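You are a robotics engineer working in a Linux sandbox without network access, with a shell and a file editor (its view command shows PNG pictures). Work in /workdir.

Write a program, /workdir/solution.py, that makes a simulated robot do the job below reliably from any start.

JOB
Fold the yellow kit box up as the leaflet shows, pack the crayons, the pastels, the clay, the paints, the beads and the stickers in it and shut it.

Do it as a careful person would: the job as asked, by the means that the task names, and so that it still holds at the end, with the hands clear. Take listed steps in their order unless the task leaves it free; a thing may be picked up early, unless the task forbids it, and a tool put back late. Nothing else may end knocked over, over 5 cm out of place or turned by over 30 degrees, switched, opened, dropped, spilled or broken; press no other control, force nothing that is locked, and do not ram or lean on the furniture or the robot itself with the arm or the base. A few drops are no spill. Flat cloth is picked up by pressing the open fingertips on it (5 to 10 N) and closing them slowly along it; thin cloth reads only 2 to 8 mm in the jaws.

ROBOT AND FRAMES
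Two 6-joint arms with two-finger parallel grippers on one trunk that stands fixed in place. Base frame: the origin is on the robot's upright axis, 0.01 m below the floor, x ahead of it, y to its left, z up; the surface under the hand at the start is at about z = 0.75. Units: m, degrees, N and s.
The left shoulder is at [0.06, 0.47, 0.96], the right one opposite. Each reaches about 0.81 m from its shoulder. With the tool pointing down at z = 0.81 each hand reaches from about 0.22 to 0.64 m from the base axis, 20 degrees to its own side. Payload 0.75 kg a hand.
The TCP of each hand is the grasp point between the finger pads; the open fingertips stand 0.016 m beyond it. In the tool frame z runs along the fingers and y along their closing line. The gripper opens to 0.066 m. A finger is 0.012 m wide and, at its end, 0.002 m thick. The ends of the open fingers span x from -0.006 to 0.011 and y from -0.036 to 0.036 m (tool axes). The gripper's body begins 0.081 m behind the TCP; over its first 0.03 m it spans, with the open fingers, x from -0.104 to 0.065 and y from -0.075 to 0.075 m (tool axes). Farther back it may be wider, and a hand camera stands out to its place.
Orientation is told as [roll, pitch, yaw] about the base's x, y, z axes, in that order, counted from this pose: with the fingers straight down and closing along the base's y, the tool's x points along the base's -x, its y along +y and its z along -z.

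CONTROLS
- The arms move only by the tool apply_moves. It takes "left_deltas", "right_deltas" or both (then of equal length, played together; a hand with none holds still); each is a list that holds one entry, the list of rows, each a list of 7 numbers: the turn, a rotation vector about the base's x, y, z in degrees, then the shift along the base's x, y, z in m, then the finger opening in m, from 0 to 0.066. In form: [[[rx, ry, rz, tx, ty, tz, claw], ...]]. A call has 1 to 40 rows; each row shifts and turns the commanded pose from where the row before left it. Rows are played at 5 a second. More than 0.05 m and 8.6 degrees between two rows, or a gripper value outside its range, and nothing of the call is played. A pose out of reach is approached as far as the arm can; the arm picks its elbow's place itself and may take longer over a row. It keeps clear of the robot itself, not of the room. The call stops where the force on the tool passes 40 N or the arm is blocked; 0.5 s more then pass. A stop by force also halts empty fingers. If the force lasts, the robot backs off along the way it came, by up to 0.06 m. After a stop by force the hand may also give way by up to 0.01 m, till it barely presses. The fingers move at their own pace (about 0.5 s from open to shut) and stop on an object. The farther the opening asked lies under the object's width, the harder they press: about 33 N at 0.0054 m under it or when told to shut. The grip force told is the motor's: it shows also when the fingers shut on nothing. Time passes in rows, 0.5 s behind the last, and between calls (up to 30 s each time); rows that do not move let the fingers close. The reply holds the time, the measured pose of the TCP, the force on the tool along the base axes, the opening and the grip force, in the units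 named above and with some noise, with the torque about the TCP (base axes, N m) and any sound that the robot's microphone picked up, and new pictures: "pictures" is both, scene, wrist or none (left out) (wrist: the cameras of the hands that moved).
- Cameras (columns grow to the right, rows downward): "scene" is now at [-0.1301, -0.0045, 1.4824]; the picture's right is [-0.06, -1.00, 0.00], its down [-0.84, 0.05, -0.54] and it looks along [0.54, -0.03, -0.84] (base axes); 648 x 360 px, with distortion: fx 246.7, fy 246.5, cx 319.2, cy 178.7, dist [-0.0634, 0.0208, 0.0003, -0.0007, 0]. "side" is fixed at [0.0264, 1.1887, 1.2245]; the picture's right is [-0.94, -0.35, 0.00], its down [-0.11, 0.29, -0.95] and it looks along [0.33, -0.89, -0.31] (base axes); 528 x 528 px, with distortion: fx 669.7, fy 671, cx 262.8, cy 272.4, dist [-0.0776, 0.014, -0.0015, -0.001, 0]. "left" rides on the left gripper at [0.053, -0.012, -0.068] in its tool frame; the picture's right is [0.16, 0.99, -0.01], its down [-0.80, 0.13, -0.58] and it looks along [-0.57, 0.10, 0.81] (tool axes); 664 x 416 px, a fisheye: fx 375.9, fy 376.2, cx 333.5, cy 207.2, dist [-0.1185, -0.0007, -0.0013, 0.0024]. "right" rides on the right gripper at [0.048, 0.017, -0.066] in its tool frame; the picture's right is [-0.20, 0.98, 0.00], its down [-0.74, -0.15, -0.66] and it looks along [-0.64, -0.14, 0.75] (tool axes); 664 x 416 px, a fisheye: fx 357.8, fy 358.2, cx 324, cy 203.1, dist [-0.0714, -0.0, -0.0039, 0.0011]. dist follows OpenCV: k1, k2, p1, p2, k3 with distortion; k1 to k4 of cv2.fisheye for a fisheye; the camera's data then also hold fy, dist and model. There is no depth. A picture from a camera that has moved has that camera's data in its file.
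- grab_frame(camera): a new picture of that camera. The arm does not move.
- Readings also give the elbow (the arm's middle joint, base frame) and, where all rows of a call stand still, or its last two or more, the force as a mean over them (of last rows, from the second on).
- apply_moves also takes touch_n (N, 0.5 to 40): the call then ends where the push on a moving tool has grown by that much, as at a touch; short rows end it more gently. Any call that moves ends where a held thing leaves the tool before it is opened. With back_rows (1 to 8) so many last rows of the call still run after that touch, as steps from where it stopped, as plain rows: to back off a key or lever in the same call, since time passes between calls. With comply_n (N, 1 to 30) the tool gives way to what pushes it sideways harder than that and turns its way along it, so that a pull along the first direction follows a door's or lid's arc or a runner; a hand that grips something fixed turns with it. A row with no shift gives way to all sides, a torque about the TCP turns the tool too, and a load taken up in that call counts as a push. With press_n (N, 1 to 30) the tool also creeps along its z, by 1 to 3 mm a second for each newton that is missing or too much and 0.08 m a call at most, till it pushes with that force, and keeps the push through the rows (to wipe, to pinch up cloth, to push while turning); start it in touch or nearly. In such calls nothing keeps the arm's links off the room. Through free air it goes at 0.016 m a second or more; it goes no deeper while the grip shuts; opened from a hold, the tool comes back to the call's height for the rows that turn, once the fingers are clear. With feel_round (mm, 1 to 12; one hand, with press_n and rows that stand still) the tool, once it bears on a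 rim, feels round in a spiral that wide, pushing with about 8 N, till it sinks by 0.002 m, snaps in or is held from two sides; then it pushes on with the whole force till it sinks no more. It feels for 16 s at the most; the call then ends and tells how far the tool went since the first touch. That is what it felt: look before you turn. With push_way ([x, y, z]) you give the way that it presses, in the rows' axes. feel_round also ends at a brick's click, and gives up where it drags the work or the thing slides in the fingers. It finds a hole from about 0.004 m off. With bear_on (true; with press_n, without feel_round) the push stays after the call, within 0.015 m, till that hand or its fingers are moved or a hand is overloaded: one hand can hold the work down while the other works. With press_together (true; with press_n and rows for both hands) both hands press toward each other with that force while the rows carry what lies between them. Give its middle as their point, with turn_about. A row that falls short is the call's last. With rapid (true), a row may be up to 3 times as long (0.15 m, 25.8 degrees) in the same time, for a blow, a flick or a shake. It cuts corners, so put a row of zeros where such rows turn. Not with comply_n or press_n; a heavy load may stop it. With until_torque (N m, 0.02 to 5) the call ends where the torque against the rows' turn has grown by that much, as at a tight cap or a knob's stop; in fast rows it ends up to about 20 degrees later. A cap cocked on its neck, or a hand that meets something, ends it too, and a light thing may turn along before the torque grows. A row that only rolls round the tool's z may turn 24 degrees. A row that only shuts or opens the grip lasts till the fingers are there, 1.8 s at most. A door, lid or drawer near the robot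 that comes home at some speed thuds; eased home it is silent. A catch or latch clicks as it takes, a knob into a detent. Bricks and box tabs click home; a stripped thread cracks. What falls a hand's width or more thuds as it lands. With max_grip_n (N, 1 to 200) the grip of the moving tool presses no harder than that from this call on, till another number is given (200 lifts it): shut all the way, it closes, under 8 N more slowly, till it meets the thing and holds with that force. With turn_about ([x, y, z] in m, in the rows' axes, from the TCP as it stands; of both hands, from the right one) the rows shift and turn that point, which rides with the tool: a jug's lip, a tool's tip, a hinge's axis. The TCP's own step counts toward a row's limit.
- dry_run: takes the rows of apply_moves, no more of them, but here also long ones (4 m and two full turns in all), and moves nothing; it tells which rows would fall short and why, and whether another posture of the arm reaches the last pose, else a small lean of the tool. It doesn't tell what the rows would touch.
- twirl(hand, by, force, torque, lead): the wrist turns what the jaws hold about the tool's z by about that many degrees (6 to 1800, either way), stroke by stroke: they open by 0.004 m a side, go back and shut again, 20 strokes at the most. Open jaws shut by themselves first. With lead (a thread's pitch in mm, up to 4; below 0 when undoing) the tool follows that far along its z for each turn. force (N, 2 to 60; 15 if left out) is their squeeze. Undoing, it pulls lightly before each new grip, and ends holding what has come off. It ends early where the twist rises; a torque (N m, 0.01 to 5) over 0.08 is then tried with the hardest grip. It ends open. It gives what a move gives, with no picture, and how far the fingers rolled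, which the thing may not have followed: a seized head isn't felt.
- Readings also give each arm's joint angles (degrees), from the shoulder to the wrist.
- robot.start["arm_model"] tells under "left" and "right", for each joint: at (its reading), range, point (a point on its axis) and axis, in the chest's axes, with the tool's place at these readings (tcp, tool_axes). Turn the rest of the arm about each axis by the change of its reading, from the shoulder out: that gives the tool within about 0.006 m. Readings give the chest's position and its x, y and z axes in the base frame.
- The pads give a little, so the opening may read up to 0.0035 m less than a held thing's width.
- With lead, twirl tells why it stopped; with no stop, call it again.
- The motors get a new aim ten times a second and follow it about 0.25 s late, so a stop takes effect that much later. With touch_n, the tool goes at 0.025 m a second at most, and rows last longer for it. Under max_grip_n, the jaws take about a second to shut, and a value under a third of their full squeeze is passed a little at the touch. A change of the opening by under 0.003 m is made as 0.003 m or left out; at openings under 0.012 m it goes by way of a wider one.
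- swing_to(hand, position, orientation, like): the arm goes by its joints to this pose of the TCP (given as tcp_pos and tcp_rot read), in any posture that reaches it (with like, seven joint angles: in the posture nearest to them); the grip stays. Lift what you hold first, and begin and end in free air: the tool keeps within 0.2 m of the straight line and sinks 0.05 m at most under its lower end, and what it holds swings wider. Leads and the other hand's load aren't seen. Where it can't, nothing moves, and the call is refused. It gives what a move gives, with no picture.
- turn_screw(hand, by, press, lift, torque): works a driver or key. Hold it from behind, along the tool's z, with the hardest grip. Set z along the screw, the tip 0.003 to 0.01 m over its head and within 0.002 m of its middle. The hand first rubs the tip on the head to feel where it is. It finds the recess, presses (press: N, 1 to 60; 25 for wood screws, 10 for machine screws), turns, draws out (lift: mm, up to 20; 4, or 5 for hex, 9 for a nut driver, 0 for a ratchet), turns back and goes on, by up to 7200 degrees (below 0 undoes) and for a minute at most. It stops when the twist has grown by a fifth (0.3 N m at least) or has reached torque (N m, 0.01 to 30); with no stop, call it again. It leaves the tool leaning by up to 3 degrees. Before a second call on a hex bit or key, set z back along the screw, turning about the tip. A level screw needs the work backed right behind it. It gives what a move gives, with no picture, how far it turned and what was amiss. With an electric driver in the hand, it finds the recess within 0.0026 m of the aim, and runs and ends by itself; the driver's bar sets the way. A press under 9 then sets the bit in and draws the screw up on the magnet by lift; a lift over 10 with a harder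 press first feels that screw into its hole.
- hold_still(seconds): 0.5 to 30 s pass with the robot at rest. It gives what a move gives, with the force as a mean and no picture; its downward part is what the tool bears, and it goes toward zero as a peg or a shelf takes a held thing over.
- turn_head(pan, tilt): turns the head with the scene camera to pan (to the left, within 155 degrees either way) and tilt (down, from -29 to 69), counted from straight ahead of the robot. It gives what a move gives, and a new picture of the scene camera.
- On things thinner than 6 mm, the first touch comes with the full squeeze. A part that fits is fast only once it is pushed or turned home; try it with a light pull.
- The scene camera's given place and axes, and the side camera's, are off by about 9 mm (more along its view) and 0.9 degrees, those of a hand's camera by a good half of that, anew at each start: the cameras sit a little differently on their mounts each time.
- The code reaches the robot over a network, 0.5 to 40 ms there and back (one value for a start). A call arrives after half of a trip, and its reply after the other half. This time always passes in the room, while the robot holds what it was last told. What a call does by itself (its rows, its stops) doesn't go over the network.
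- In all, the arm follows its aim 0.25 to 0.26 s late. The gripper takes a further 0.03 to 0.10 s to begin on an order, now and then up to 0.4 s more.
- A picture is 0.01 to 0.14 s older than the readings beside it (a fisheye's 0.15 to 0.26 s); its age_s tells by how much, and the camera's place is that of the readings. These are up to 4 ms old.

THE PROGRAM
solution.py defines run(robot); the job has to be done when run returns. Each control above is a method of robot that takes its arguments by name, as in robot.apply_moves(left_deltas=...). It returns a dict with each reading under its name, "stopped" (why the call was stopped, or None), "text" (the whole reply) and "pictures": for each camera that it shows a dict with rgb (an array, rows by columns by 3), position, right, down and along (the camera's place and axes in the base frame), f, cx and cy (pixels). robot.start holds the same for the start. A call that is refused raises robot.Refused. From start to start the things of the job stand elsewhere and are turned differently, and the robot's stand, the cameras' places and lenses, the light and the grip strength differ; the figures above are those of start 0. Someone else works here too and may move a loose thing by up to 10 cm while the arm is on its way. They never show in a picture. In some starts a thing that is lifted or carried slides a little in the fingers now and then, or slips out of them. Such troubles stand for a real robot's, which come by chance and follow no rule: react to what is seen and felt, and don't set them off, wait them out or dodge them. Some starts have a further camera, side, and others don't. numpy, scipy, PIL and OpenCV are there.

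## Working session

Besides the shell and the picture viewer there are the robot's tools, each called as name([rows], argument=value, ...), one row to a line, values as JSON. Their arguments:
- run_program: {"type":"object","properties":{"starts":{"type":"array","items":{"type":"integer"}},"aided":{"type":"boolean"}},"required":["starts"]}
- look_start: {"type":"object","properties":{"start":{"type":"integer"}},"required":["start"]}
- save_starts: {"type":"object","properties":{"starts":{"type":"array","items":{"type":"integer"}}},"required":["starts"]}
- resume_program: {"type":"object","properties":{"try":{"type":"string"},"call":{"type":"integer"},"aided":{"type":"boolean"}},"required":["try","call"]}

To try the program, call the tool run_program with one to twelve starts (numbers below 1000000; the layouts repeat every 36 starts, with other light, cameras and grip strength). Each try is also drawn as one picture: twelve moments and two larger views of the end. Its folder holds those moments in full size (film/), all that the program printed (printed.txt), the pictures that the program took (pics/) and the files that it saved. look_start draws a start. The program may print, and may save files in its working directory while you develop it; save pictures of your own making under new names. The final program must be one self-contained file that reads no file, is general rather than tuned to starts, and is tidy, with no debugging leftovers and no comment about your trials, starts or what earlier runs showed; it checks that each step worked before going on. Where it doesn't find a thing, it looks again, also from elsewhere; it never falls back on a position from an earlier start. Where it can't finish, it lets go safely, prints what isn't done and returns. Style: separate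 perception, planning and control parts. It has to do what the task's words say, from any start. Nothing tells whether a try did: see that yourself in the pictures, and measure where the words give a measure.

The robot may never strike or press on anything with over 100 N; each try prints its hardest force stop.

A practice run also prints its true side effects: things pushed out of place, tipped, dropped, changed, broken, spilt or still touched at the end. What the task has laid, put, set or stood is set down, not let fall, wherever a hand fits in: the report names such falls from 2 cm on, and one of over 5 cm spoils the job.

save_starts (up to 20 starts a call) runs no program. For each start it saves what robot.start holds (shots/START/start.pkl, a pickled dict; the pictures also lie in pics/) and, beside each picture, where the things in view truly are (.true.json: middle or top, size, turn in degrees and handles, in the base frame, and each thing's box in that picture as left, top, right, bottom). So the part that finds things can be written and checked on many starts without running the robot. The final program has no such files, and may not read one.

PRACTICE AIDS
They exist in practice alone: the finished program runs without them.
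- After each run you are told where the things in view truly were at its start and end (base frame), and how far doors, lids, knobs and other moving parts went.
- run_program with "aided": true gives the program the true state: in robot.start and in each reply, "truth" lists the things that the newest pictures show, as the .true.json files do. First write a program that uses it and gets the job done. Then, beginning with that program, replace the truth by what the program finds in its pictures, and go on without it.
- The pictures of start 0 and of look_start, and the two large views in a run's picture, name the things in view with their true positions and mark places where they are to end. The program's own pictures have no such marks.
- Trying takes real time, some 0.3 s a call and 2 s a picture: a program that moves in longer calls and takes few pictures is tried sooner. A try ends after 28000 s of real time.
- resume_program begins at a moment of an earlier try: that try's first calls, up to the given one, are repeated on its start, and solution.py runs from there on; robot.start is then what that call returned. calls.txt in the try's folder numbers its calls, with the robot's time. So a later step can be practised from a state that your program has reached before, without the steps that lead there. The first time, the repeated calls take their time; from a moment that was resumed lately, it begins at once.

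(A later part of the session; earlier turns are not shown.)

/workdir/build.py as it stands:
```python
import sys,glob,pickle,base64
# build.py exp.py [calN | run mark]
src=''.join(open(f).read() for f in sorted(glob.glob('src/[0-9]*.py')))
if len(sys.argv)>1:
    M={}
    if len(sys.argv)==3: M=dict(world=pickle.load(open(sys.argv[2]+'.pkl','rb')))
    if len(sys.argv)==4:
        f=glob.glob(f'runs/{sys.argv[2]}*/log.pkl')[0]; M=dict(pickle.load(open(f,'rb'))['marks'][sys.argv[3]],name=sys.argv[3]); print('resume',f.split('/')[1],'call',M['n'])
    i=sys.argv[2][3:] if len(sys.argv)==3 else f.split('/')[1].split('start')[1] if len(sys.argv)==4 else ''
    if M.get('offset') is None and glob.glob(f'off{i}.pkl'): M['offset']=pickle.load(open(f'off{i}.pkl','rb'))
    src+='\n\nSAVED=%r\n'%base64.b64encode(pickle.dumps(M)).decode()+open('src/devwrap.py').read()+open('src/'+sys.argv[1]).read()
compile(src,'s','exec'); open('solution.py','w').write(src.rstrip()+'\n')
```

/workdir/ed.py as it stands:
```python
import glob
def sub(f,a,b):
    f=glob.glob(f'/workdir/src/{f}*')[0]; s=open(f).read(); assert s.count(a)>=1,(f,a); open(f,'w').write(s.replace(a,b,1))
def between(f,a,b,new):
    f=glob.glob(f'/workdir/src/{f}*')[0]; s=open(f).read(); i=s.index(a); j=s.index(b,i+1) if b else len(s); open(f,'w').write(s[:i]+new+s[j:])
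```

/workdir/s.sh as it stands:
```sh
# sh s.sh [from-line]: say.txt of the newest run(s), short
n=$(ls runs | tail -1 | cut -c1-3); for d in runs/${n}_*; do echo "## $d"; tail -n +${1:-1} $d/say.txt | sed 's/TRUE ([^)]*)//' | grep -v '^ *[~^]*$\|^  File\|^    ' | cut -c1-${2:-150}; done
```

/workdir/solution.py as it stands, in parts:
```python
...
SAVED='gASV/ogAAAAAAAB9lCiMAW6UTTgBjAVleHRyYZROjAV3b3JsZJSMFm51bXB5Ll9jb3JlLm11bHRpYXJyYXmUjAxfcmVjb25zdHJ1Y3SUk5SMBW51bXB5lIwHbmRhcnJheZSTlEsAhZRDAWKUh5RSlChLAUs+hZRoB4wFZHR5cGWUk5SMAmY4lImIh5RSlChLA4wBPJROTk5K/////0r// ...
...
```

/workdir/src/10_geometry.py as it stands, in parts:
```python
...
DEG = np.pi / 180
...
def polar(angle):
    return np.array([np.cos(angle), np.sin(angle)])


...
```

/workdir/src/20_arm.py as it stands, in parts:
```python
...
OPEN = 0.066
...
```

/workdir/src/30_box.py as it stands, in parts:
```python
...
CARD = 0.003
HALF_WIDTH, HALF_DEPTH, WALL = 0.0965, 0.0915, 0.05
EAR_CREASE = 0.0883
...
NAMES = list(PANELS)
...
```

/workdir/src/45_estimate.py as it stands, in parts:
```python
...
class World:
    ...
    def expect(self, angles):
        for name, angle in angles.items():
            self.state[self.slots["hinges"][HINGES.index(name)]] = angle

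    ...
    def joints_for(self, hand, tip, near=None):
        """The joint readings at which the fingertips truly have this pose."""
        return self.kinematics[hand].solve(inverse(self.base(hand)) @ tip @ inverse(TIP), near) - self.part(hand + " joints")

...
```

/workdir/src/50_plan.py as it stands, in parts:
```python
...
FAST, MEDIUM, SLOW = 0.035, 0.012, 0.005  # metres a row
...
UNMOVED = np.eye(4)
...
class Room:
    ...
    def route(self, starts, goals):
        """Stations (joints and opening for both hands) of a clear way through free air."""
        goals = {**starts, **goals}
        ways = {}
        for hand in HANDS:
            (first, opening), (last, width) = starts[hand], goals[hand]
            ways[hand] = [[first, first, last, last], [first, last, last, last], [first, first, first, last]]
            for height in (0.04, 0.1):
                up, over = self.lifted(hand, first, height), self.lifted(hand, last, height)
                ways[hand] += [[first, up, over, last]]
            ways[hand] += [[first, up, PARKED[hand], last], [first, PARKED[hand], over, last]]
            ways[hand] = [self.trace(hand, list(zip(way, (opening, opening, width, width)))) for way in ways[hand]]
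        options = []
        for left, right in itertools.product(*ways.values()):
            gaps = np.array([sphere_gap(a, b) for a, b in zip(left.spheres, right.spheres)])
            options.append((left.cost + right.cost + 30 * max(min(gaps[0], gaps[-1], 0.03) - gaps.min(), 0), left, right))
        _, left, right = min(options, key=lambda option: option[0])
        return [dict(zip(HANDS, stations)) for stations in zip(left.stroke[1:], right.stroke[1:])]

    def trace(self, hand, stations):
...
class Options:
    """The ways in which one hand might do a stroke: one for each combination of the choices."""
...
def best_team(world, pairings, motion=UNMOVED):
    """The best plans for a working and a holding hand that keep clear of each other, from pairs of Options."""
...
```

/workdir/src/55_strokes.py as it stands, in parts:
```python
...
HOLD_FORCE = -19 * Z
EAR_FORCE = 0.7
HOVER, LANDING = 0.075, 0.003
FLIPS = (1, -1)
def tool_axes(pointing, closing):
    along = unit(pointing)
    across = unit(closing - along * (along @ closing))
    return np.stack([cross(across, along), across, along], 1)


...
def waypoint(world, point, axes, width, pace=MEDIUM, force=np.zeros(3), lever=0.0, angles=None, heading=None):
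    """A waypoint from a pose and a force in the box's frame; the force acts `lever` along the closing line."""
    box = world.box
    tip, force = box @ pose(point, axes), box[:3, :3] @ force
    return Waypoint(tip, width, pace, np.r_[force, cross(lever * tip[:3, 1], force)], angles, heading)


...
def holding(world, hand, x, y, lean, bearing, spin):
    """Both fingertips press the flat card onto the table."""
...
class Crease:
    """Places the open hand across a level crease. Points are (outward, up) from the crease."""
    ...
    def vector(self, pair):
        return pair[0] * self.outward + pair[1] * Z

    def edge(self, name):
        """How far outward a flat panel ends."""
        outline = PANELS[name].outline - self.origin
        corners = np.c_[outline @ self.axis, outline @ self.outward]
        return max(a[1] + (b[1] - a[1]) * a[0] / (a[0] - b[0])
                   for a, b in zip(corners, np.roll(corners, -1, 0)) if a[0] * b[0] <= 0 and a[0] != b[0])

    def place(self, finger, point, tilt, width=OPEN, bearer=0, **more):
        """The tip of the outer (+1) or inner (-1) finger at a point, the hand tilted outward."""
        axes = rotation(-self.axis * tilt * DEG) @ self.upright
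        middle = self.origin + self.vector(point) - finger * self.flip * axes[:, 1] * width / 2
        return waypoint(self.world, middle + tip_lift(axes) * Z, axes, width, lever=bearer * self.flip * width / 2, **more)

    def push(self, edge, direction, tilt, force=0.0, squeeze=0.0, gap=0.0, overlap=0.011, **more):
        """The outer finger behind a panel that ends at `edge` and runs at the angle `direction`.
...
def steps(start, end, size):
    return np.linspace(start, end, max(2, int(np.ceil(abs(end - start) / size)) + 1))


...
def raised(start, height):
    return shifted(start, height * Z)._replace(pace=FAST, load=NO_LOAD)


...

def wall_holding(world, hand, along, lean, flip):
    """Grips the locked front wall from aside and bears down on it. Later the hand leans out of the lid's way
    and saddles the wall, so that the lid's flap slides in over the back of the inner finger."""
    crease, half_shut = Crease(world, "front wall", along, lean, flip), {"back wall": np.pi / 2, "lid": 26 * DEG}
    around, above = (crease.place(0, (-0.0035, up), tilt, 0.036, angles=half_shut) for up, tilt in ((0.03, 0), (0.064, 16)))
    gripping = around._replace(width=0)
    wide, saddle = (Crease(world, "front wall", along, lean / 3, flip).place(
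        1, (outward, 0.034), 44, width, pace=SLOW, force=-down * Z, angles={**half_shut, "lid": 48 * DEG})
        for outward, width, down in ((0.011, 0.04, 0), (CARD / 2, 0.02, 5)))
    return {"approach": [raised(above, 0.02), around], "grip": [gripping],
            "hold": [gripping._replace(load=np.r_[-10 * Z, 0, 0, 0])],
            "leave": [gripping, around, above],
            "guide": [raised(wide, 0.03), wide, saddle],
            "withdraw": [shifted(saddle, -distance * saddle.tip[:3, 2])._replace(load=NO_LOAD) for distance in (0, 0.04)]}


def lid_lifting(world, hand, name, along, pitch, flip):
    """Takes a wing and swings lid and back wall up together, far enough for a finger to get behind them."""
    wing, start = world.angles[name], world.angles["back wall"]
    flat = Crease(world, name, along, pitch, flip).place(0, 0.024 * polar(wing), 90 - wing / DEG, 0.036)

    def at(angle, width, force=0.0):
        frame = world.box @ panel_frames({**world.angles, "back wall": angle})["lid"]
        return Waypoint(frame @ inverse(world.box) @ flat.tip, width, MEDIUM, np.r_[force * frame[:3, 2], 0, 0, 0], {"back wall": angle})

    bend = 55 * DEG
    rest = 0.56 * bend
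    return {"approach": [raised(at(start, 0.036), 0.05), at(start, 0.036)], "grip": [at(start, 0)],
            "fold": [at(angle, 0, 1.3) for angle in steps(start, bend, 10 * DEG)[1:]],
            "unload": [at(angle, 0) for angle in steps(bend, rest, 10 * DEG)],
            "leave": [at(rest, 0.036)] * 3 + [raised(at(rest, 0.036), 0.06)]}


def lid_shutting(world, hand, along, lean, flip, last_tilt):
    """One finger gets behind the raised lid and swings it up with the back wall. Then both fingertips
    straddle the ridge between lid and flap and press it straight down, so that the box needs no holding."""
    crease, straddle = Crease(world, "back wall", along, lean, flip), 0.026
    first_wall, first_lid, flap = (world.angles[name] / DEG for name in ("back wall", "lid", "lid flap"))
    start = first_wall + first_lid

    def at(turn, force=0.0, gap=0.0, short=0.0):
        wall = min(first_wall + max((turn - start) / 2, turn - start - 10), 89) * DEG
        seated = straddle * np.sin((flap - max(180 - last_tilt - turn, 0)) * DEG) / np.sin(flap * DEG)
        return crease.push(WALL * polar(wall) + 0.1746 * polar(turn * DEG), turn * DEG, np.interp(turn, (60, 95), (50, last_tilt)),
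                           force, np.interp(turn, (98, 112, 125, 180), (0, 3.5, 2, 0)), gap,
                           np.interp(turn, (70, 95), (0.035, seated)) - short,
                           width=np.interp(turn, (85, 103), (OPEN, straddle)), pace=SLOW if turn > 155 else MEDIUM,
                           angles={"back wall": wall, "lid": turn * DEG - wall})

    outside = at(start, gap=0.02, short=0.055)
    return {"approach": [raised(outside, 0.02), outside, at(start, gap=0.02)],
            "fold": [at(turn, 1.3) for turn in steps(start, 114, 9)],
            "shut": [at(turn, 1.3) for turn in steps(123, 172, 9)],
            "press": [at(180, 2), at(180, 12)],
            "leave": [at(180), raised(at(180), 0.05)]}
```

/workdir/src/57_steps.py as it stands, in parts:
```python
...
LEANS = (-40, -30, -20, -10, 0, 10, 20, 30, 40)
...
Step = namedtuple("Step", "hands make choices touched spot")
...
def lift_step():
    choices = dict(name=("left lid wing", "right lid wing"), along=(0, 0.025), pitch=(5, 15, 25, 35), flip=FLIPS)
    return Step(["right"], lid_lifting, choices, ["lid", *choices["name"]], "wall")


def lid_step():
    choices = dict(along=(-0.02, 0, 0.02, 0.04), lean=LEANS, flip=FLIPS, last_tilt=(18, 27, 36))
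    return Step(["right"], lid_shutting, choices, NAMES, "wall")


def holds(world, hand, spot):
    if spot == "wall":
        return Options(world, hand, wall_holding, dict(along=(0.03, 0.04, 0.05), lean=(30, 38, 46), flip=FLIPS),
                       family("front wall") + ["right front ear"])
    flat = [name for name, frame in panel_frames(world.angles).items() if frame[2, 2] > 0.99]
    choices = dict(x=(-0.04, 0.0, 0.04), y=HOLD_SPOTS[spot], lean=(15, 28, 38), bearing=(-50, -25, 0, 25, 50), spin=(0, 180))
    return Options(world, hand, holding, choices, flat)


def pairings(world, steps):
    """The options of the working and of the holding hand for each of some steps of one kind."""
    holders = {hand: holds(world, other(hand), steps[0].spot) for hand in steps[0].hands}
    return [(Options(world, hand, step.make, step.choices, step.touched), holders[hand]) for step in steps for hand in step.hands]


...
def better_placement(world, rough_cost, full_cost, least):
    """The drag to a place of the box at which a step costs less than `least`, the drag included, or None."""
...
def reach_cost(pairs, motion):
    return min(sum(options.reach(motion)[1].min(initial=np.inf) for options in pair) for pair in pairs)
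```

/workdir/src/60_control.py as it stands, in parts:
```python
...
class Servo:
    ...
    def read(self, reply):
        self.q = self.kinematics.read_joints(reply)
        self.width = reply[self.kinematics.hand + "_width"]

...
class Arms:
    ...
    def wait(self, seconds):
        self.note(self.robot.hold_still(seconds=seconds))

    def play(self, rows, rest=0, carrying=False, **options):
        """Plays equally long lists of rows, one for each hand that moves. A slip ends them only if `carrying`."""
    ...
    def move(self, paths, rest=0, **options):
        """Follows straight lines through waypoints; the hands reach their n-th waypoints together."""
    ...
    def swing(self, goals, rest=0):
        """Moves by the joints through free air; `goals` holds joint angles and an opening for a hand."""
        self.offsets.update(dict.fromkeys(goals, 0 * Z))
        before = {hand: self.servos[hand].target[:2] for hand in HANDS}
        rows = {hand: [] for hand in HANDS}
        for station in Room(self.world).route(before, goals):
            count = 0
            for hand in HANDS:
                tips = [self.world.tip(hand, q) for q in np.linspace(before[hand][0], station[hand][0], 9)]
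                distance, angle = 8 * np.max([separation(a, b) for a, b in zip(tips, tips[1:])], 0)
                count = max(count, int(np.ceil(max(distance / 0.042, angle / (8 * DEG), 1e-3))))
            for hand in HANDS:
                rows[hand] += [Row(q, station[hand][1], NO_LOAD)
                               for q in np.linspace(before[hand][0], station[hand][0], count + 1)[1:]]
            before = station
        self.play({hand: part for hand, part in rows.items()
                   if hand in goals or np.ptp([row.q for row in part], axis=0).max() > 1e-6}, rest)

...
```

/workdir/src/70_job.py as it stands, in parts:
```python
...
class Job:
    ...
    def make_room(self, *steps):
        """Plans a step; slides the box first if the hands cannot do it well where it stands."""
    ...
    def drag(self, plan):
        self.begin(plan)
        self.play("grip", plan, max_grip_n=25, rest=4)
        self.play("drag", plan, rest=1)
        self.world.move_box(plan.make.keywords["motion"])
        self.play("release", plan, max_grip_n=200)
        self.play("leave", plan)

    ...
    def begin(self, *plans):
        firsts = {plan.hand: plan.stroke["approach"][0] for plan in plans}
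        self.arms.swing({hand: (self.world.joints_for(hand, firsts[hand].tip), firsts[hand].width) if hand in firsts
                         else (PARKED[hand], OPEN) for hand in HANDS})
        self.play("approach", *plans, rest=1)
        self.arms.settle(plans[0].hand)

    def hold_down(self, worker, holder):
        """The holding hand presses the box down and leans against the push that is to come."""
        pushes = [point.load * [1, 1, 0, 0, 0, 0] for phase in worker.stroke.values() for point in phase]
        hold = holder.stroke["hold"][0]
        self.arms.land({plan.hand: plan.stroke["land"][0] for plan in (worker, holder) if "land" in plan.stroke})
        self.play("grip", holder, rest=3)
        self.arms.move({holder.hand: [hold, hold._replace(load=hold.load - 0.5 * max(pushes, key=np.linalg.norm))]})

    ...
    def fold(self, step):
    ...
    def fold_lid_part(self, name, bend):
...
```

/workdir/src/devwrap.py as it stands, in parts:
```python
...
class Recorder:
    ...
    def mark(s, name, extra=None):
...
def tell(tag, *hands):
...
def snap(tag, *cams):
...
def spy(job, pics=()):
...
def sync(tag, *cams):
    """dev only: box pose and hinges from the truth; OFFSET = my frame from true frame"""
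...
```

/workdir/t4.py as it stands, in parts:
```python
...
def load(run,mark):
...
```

```bash
cd /workdir && python3 - <<'E'
from ed import *
between('55','def wall_holding','def lid_lifting','''def wall_holding(world, hand, along, lean, flip):
    """Grips the locked front wall from aside and bears down on it; gets away from under the raised lid."""
    crease, lid_up = Crease(world, "front wall", along, lean, flip), {"back wall": np.pi / 2, "lid": 22 * DEG, "lid flap": 80 * DEG}
    around, above, away = (crease.place(0, point, tilt, 0.036, angles=lid_up)
                           for point, tilt in (((-0.0035, 0.03), 0), ((-0.0035, 0.064), 16), ((0.08, 0.08), 16)))
    gripping = around._replace(width=0)
    return {"approach": [raised(above, 0.02), around], "grip": [gripping],
            "hold": [gripping._replace(load=np.r_[-10 * Z, 0, 0, 0])],
            "leave": [gripping, around, above, away]}


''')
s=open('src/55_strokes.py').read(); i=s.index('def lid_shutting')
open('src/55_strokes.py','w').write(s[:i]+'''def lid_chain(wall, turn):
    """With the back wall and the lid at these angles to the table: the creases' angles and the lid's far edge."""
    return {"back wall": wall * DEG, "lid": (turn - wall) * DEG}, WALL * polar(wall * DEG) + LID * polar(turn * DEG)


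def lid_swinging(world, hand, along, lean, flip, tilt):
    """One finger gets behind the raised lid and swings it up with the back wall. Then both fingertips
    straddle the ridge between lid and flap and press it straight down, so that the box needs no holding."""
    crease = Crease(world, "back wall", along, lean, flip)
    first_wall = max(world.angles["back wall"] / DEG, 12)
    start = first_wall + world.angles["lid"] / DEG

    def at(turn, force=0.0, gap=0.0, short=0.0):
        angles, ridge = lid_chain(min(first_wall + max((turn - start) / 2, turn - start - 10), 89), turn)
        return crease.push(ridge, turn * DEG, np.interp(turn, (60, 95, 132, 155), (50, tilt, tilt, 42)),
                           force, np.interp(turn, (98, 112, 125, 155), (0, 3.5, 2, 0.5)), gap,
                           np.interp(turn, (70, 95, 132, 155), (0.035, 0.022, 0.024, 0.085)) - short,
                           width=np.interp(turn, (85, 103, 140, 155), (OPEN, 0.026, 0.026, 0.012)), angles=angles)

    outside = at(start, gap=0.02, short=0.055)
    return {"approach": [raised(outside, 0.02), outside, at(start, gap=0.02)],
            "fold": [at(turn, 1.3) for turn in steps(start, 114, 9)],
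            "lower": [at(turn, 1.3) for turn in steps(123, 155, 9)],
            "leave": [raised(at(155), 0.03)]}


def flap_tucking(world, hand, lean, flip):
    """The outer finger lowers the lid while the inner one holds the flap back till it is behind the front wall.

    The flap then springs against that wall, which keeps the box shut.
    """
    crease = Crease(world, "back wall", 0, lean, flip)

    def at(turn, flap, reach, push=0.0, press=0.6, width=None, tilt=None):
        angles, ridge = lid_chain(89, turn)
        on_lid = ridge - 0.022 * polar(turn * DEG) + CARD / 2 * polar((turn - 90) * DEG)
        span = on_lid - ridge - reach * polar((turn + flap) * DEG)
        return crease.place(1, on_lid, tilt or -np.arctan2(*span[::-1]) / DEG, width or np.linalg.norm(span), pace=SLOW,
                            force=crease.vector((push, -press)), angles={**angles, "lid flap": flap * DEG})

    first, wide = at(155, 55, 0.034), dict(width=OPEN, tilt=-22)
    return {"approach": [raised(first, 0.04), raised(first, 0.012)], "meet": [at(158, 60, 0.032)],
            "tuck": [at(158, 104, 0.028, FLAP_FORCE), at(164, 104, 0.028, FLAP_FORCE), at(170, 100, 0.022, FLAP_FORCE)],
            "unload": [at(170, 95, 0, **wide)],
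            "press": [at(180, 90, 0, press=2, **wide), at(180, 90, 0, press=5, **wide)],
            "leave": [at(180, 90, 0, press=0, **wide), raised(at(180, 90, 0, **wide), 0.07)]}


def backing(world, hand, lean, spin):
    """Both fingertips stand behind the back wall and take the push on the flap."""
    axes = tool_axes(-Z * np.cos(lean * DEG) - Y * np.sin(lean * DEG), spin * X)

    def at(gap, push=0.0):
        return waypoint(world, (0, HALF_DEPTH + 0.005 + gap, 0.03), axes, OPEN, SLOW, -push * Y, angles=lid_chain(89, 158)[0])

    return {"approach": [raised(at(0.025), 0.04), at(0.022)], "meet": [at(0)], "hold": [at(0, FLAP_FORCE)] * 3,
            "unload": [at(0.004)], "leave": [at(0.02), raised(at(0.02), 0.06)]}


''')
sub('55','EAR_FORCE = 0.7','EAR_FORCE, FLAP_FORCE = 0.7, 4.0')
sub('55','"tuck": [at(158','"hold": [at(158')
sub('30','HALF_WIDTH, HALF_DEPTH, WALL = 0.0965, 0.0915, 0.05','HALF_WIDTH, HALF_DEPTH, WALL, LID = 0.0965, 0.0915, 0.05, 0.1746')
between('57','def lid_step','def holds','''def lid_step():
    choices = dict(along=(-0.02, 0, 0.02), lean=LEANS, flip=FLIPS, tilt=(22, 32))
    return Step(["right"], lid_swinging, choices, NAMES, "wall")


def tuck_step():
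    return Step(["left"], flap_tucking, dict(lean=LEANS, flip=FLIPS), NAMES, "behind")


''')
sub('57','''    if spot == "wall":''','''    if spot == "behind":
        return Options(world, hand, backing, dict(lean=(30, 40, 50), spin=FLIPS), NAMES)
    if spot == "wall":''')
sub('50','''            ways[hand] = [self.trace(hand, list(zip(way, (opening, opening, width, width)))) for way in ways[hand]]
''','''            ways[hand] = [self.trace(hand, list(zip(way, (opening, opening, width, width))))
                          for way in ways[hand][:None if hand in goals else 1]]
''')
sub('50','''        goals = {**starts, **goals}
''','')
sub('50','starts[hand], goals[hand]','starts[hand], goals.get(hand, starts[hand])')
sub('60','''        self.play({hand: part for hand, part in rows.items()
                   if hand in goals or np.ptp([row.q for row in part], axis=0).max() > 1e-6}, rest)''','''        self.play({hand: rows[hand] for hand in goals}, rest)''')
sub('50','''    hold = holder.stroke["hold"][0]
''','''    hold = holder.stroke["hold"][0]
    if not hold.load[2] < -1:
        return 0
''')
E
cat > src/e13.py <<'E'
def experiment(a, w):
    j = spy(Job(a), ())
    name = pickle.loads(base64.b64decode(SAVED)).get('name')
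    if name == 'b1':
        for tag, n, b in (('w3', 'lid flap', 104), ('w1', 'left lid wing', 158), ('w2', 'right lid wing', 158)):
            j.fold_lid_part(n, b * DEG); sync(tag, 'right'); R.mark(tag)
    if name in ('b1', 'w2'):
        G = [pairings(w, [s]) for s in (lift_step(), lid_step(), tuck_step())]
        full = lambda m: sum(best_team(w, g, m).cost for g in G)
        d = better_placement(w, lambda m: sum(reach_cost(g, m) for g in G), full, full(UNMOVED) - .5)
        if d: j.drag(d)
        global EASY; EASY = 50
        j.fold(lift_step()); sync('l1', 'left', 'right'); w.expect({'back wall': 15.5 * DEG}); R.mark('l1')
    EASY = 50
    W, H = j.make_room(lid_step()); T, B = j.make_room(tuck_step()); j.begin(W, H); j.hold_down(W, H)
    j.play("fold", W); snap('', 'right'); j.play('leave', H); j.play('lower', W); tell('low', 'right')
    a.swing({'left': (w.joints_for('left', T.stroke['approach'][0].tip), T.stroke['approach'][0].width)}); snap('', 'left'); R.mark('l2')
    j.play('approach', T); j.play('meet', T); j.play('leave', W)
    a.swing({'right': (w.joints_for('right', B.stroke['approach'][0].tip), OPEN)}); j.play('approach', B); j.play('meet', B); snap('', 'right')
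    for p, q in zip(T.stroke['hold'], B.stroke['hold']): a.move({'left': [p], 'right': [q]}); tell('t', 'left', 'right'); snap('', 'left')
    j.play('unload', T, B); snap('', 'left'); j.play('press', T); tell('p', 'left'); snap('', 'left')
    R.mark('l3'); a.wait(6); j.play('leave', T); j.play('leave', B); snap('', 'left'); a.wait(20); sync('end', 'left', 'scene')
E
python3 build.py e13.py 040_start9 b1 && python3 mock.py 9 && grep plan /tmp/mock/say.txt | tail -4
```

```text
resume 040_start9 call 187
ok time 318 calls 136 pics 20
[251] plan r 0.22 ['right lid wing', 0.025, 10, -1, 20] l 0.37 [0.0, 0.17, 28, -25, 180]
[277] plan l 0.12 ['right side', -0.05, 0, -1]
[289] plan r 0.07 ['right lid wing', 0.025, 15, -1] l 0.47 [0.03, 30, -1]
[305] plan r 1.79 [0.02, -10, -1, 32] l 0.47 [0.03, 30, -1]
```

```bash
cd /workdir && ls && cat e13.py && wc -l src/*
```

```text
build.py
cal0.pkl
cal1.pkl
calls.py
dev.py
ed.py
f2.py
fing.py
fitkin.py
fitkin2.py
fitservo.py
flat.py
fmap.py
force.py
geo0.py
kin.pkl
last.sh
lay.py
lib.py
mock.py
mont.py
off0.pkl
off1.pkl
pics
plot.py
runs
s.sh
shots
solution.py
src
src_bak_039
start0
study.py
t1.py
t10.py
t2.py
t3.py
t4.py
t5.py
t6.py
t7.py
t8.py
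t9.py
vcat: e13.py: No such file or directory
```

resume_program(try="040_start9", call=187, aided=true)

```text
start 9: the program ran to its end; ended at 648 s after 134 calls; force stops 0; side effects: kit box lid is still touched; picture: runs/054_start9/film.png
truly, at the start (base frame, m): yellow kit box middle [0.421, 0.06, 0.745], turned -173.0 degrees; crayons middle [0.346, -0.393, 0.752], turned -129.0 degrees; yellow kit box inside top [0.421, 0.058, 0.746], turned -173.0 degrees; pastels middle [0.629, -0.228, 0.753], turned -126.0 degrees; clay middle [0.633, -0.349, 0.754], turned -35.0 degrees; paints middle [0.657, 0.436, 0.753], turned -178.0 degrees; beads middle [0.622, 0.316, 0.754], turned -177.0 degrees; stickers middle [0.562, 0.41, 0.751], turned 159.0 degrees; yellow kit box right front ear middle [0.286, 0.161, 0.745], turned to -0.0 degrees (shut 90.0, open 0.0); yellow kit box front wall middle [0.407, 0.176, 0.745], turned to -0.0 degrees (shut 90.0, open 0.0); yellow kit box wall top middle [0.403, 0.204, 0.745], turned to -0.0 degrees (shut 90.0, open 0.0); yellow kit box right side middle [0.3, 0.045, 0.745], turned to 0.0 degrees (shut 90.0, open 0.0); yellow kit box inner wall middle [0.4, 0.232, 0.745], turned to 0.0 degrees (shut 90.0, open 0.0); yellow kit box left front ear middle [0.527, 0.191, 0.745], turned to -0.0 degrees (shut 90.0, open 0.0); yellow kit box right back ear middle [0.315, -0.071, 0.745], turned to 0.0 degrees (shut 90.0, open 0.0); yellow kit box left side middle [0.542, 0.075, 0.745], turned to 0.0 degrees (shut 90.0, open 0.0)
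truly, at the end (base frame, m): yellow kit box middle [0.469, -0.16, 0.745], turned -151.0 degrees; crayons middle [0.339, -0.492, 0.752], turned -128.0 degrees; yellow kit box inside top [0.469, -0.162, 0.746], turned -151.0 degrees; pastels middle [0.629, -0.228, 0.753], turned -126.0 degrees; clay middle [0.633, -0.349, 0.754], turned -35.0 degrees; paints middle [0.657, 0.436, 0.753], turned -178.0 degrees; beads middle [0.622, 0.316, 0.754], turned -177.0 degrees; stickers middle [0.562, 0.41, 0.751], turned 159.0 degrees; yellow kit box lid flap middle [0.422, -0.077, 0.833], turned to -7.0 degrees (shut 90.0, open 0.0); yellow kit box wall top middle [0.425, -0.083, 0.795], turned to 89.9 degrees (shut 90.0, open 0.0); yellow kit box inner wall middle [0.427, -0.086, 0.77], turned to 89.3 degrees (shut 90.0, open 0.0); yellow kit box lid middle [0.473, -0.168, 0.811], turned to 82.9 degrees (shut 90.0, open 0.0); yellow kit box front wall middle [0.423, -0.08, 0.77], turned to 89.4 degrees (shut 90.0, open 0.0); yellow kit box left lid wing middle [0.549, -0.118, 0.792], turned to 94.8 degrees (shut 90.0, open 0.0); yellow kit box right lid wing middle [0.391, -0.207, 0.792], turned to 95.7 degrees (shut 90.0, open 0.0); yellow kit box left side middle [0.552, -0.113, 0.77], turned to 90.4 degrees (shut 90.0, open 0.0)
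truly, parts that move: yellow kit box right front ear turns from 90 (shut) to 0 (open) degrees: -0 at the start, -0 to 89.7 on the way, 89.6 at the end; yellow kit box front wall turns from 90 (shut) to 0 (open) degrees: -0 at the start, -0 to 90.1 on the way, 89.4 at the end; yellow kit box wall top turns from 90 (shut) to 0 (open) degrees: -0 at the start, -0 to 89.9 on the way, 89.9 at the end; yellow kit box right side turns from 90 (shut) to 0 (open) degrees: 0 at the start, 0 to 91 on the way, 91 at the end; yellow kit box inner wall turns from 90 (shut) to 0 (open) degrees: 0 at the start, 0 to 102 on the way, 89.3 at the end; yellow kit box left front ear turns from 90 (shut) to 0 (open) degrees: -0 at the start, -0 to 89.6 on the way, 89.6 at the end; yellow kit box right back ear turns from 90 (shut) to 0 (open) degrees: 0 at the start, 0 to 89.5 on the way, 89.4 at the end; yellow kit box left side turns from 90 (shut) to 0 (open) degrees: 0 at the start, 0 to 90.4 on the way, 90.4 at the end
```

```bash
cd /workdir && sh s.sh 1 130 | grep -v 'rise\|drag' | tail -70; ls src; cat src/e13.py
```

```text
## runs/054_start9
[187] plan r 0.05 ['lid flap', -0.05, 0, -1, 0] l 1.30 [0.04, 0.17, 28, -25, 180]
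[193] wedge 0.2 in 1.6
[207] w3  lbe=85.1 lf=74.7 rbe=89.5
[207] == mark w3 t 403.9
[207] plan r 0.10 ['left lid wing', 0, 10, 1, 20] l 1.43 [0.04, 0.17, 28, -25, 180]
[215] wedge 1.7 in 5.5
[228] w1  lbe=85.0 lf=74.6 llw=96.0 rbe=89.5
[228] == mark w1 t 446.5
[228] plan l 0.06 ['right side', 0, 0, -1]
[240] plan r 0.34 ['right lid wing', 0.05, 10, -1, 20] l 0.37 [0.0, 0.2, 28, -25, 180]
[247] wedge 0.2 in 3.4
[261] w2  lbe=85.0 lf=74.6 llw=95.9 rbe=89.4 rlw=97.0
[261] == mark w2 t 521.0
[261] plan l 0.09 ['right side', 0, 0, -1]
[269] plan r 0.06 ['right lid wing', 0.025, 25, -1] l 0.69 [0.03, 30, 1]
[283] l1  l=-1.7 lf=74.5 rlw=97.0
[283] == mark l1 t 568.0
[283] plan r 0.89 [0.02, -10, -1, 32] l 0.73 [0.04, 30, 1]
[293]   l=16.4 lf=51.8 rlw=96.9
[295] low r at [18.1  5.  93.6] miss [-1.9 -2.4 -1.7] push [-1.  -0.5 -1.4] F [0 1 3] w 12
[297]   l=80.8 lf=-1.6 llw=95.8 rlw=96.9
[297] == mark l2 t 598.2
[304]   l=93.0 lf=-39.9 llw=95.4 rlw=96.4
[305] t l at [  7.  -55.6 100. ] miss [ 7.   5.3 -0.3] push [ 0.5 -1.9  1.3] F [-3  6 -1] w 32
[305] t r at [-13.7  87.8  58.3] miss [-13.7  -8.7  28.3] push [ -0.5  -3.9 -17.5] F [ 5  6 12] w 65
[306]   l=93.2 lf=-46.6 llw=95.4 rlw=96.4
[307] t l at [  7.4 -59.5  85.7] miss [7.4 5.7 1.8] push [ 0.5 -1.7  0.1] F [-1  1  4] w 32
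[307] t r at [-13.7  87.5  58.2] miss [-13.7  -9.   28.2] push [ -0.4  -3.9 -17.4] F [-8  4 11] w 65
[308]   l=93.2 lf=-46.6 llw=95.4 rlw=96.4
[309] t l at [  6.9 -64.2  69. ] miss [ 6.9  4.4 -1.3] push [ 0.8 -2.6  2.1] F [ 5 -7  3] w 29
[309] t r at [-13.6  87.4  58.2] miss [-13.6  -9.1  28.2] push [ -0.6  -3.9 -17.5] F [-9  3 10] w 65
[310]   l=93.2 lf=-46.6 llw=95.4 rlw=96.4
[312]   l=93.3 lf=-42.8 llw=95.3 rlw=96.3
[313] p l at [  1.5 -95.4  33.8] miss [ 1.5 -4.5 -7.6] push [ 0.6 -1.6  2.8] F [ 1 -1  3] w 66
[314]   l=93.3 lf=-41.8 llw=95.0 rlw=96.0
[314] == mark l3 t 618.3
[318]   l=83.0 lf=-7.1 llw=94.8 rlw=95.7
[321] end  l=82.9 lf=-7.0 llw=94.8 rlw=95.7
10_geometry.py
20_arm.py
30_box.py
40_vision.py
45_estimate.py
47_things.py
50_plan.py
55_strokes.py
57_steps.py
60_control.py
65_watch.py
70_job.py
base0.py
devwrap.py
e1.py
e10.py
e11.py
e12.py
e13.py
e14.py
e2.py
e3.py
e4.py
e5.py
e6.py
e7.py
e8.py
e9.py
kin0.py
def experiment(a, w):
    j = spy(Job(a), ())
    name = pickle.loads(base64.b64decode(SAVED)).get('name')
    if name == 'b1':
        for tag, n, b in (('w3', 'lid flap', 104), ('w1', 'left lid wing', 158), ('w2', 'right lid wing', 158)):
            j.fold_lid_part(n, b * DEG); sync(tag, 'right'); R.mark(tag)
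    if name in ('b1', 'w2'):
        G = [pairings(w, [s]) for s in (lift_step(), lid_step(), tuck_step())]
        full = lambda m: sum(best_team(w, g, m).cost for g in G)
        d = better_placement(w, lambda m: sum(reach_cost(g, m) for g in G), full, full(UNMOVED) - .5)
        if d: j.drag(d)
        global EASY; EASY = 50
        j.fold(lift_step()); sync('l1', 'left', 'right'); w.expect({'back wall': 15.5 * DEG}); R.mark('l1')
    EASY = 50
    W, H = j.make_room(lid_step()); T, B = j.make_room(tuck_step()); j.begin(W, H); j.hold_down(W, H)
    j.play("fold", W); snap('', 'right'); j.play('leave', H); j.play('lower', W); tell('low', 'right')
    a.swing({'left': (w.joints_for('left', T.stroke['approach'][0].tip), T.stroke['approach'][0].width)}); snap('', 'left'); R.mark('l2')
    j.play('approach', T); j.play('meet', T); j.play('leave', W)
    a.swing({'right': (w.joints_for('right', B.stroke['approach'][0].tip), OPEN)}); j.play('approach', B); j.play('meet', B); snap('', 'right')
    for p, q in zip(T.stroke['hold'], B.stroke['hold']): a.move({'left': [p], 'right': [q]}); tell('t', 'left', 'right'); snap('', 'left')
    j.play('unload', T, B); snap('', 'left'); j.play('press', T); tell('p', 'left'); snap('', 'left')
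    R.mark('l3'); a.wait(6); j.play('leave', T); j.play('leave', B); snap('', 'left'); a.wait(20); sync('end', 'left', 'scene')
```

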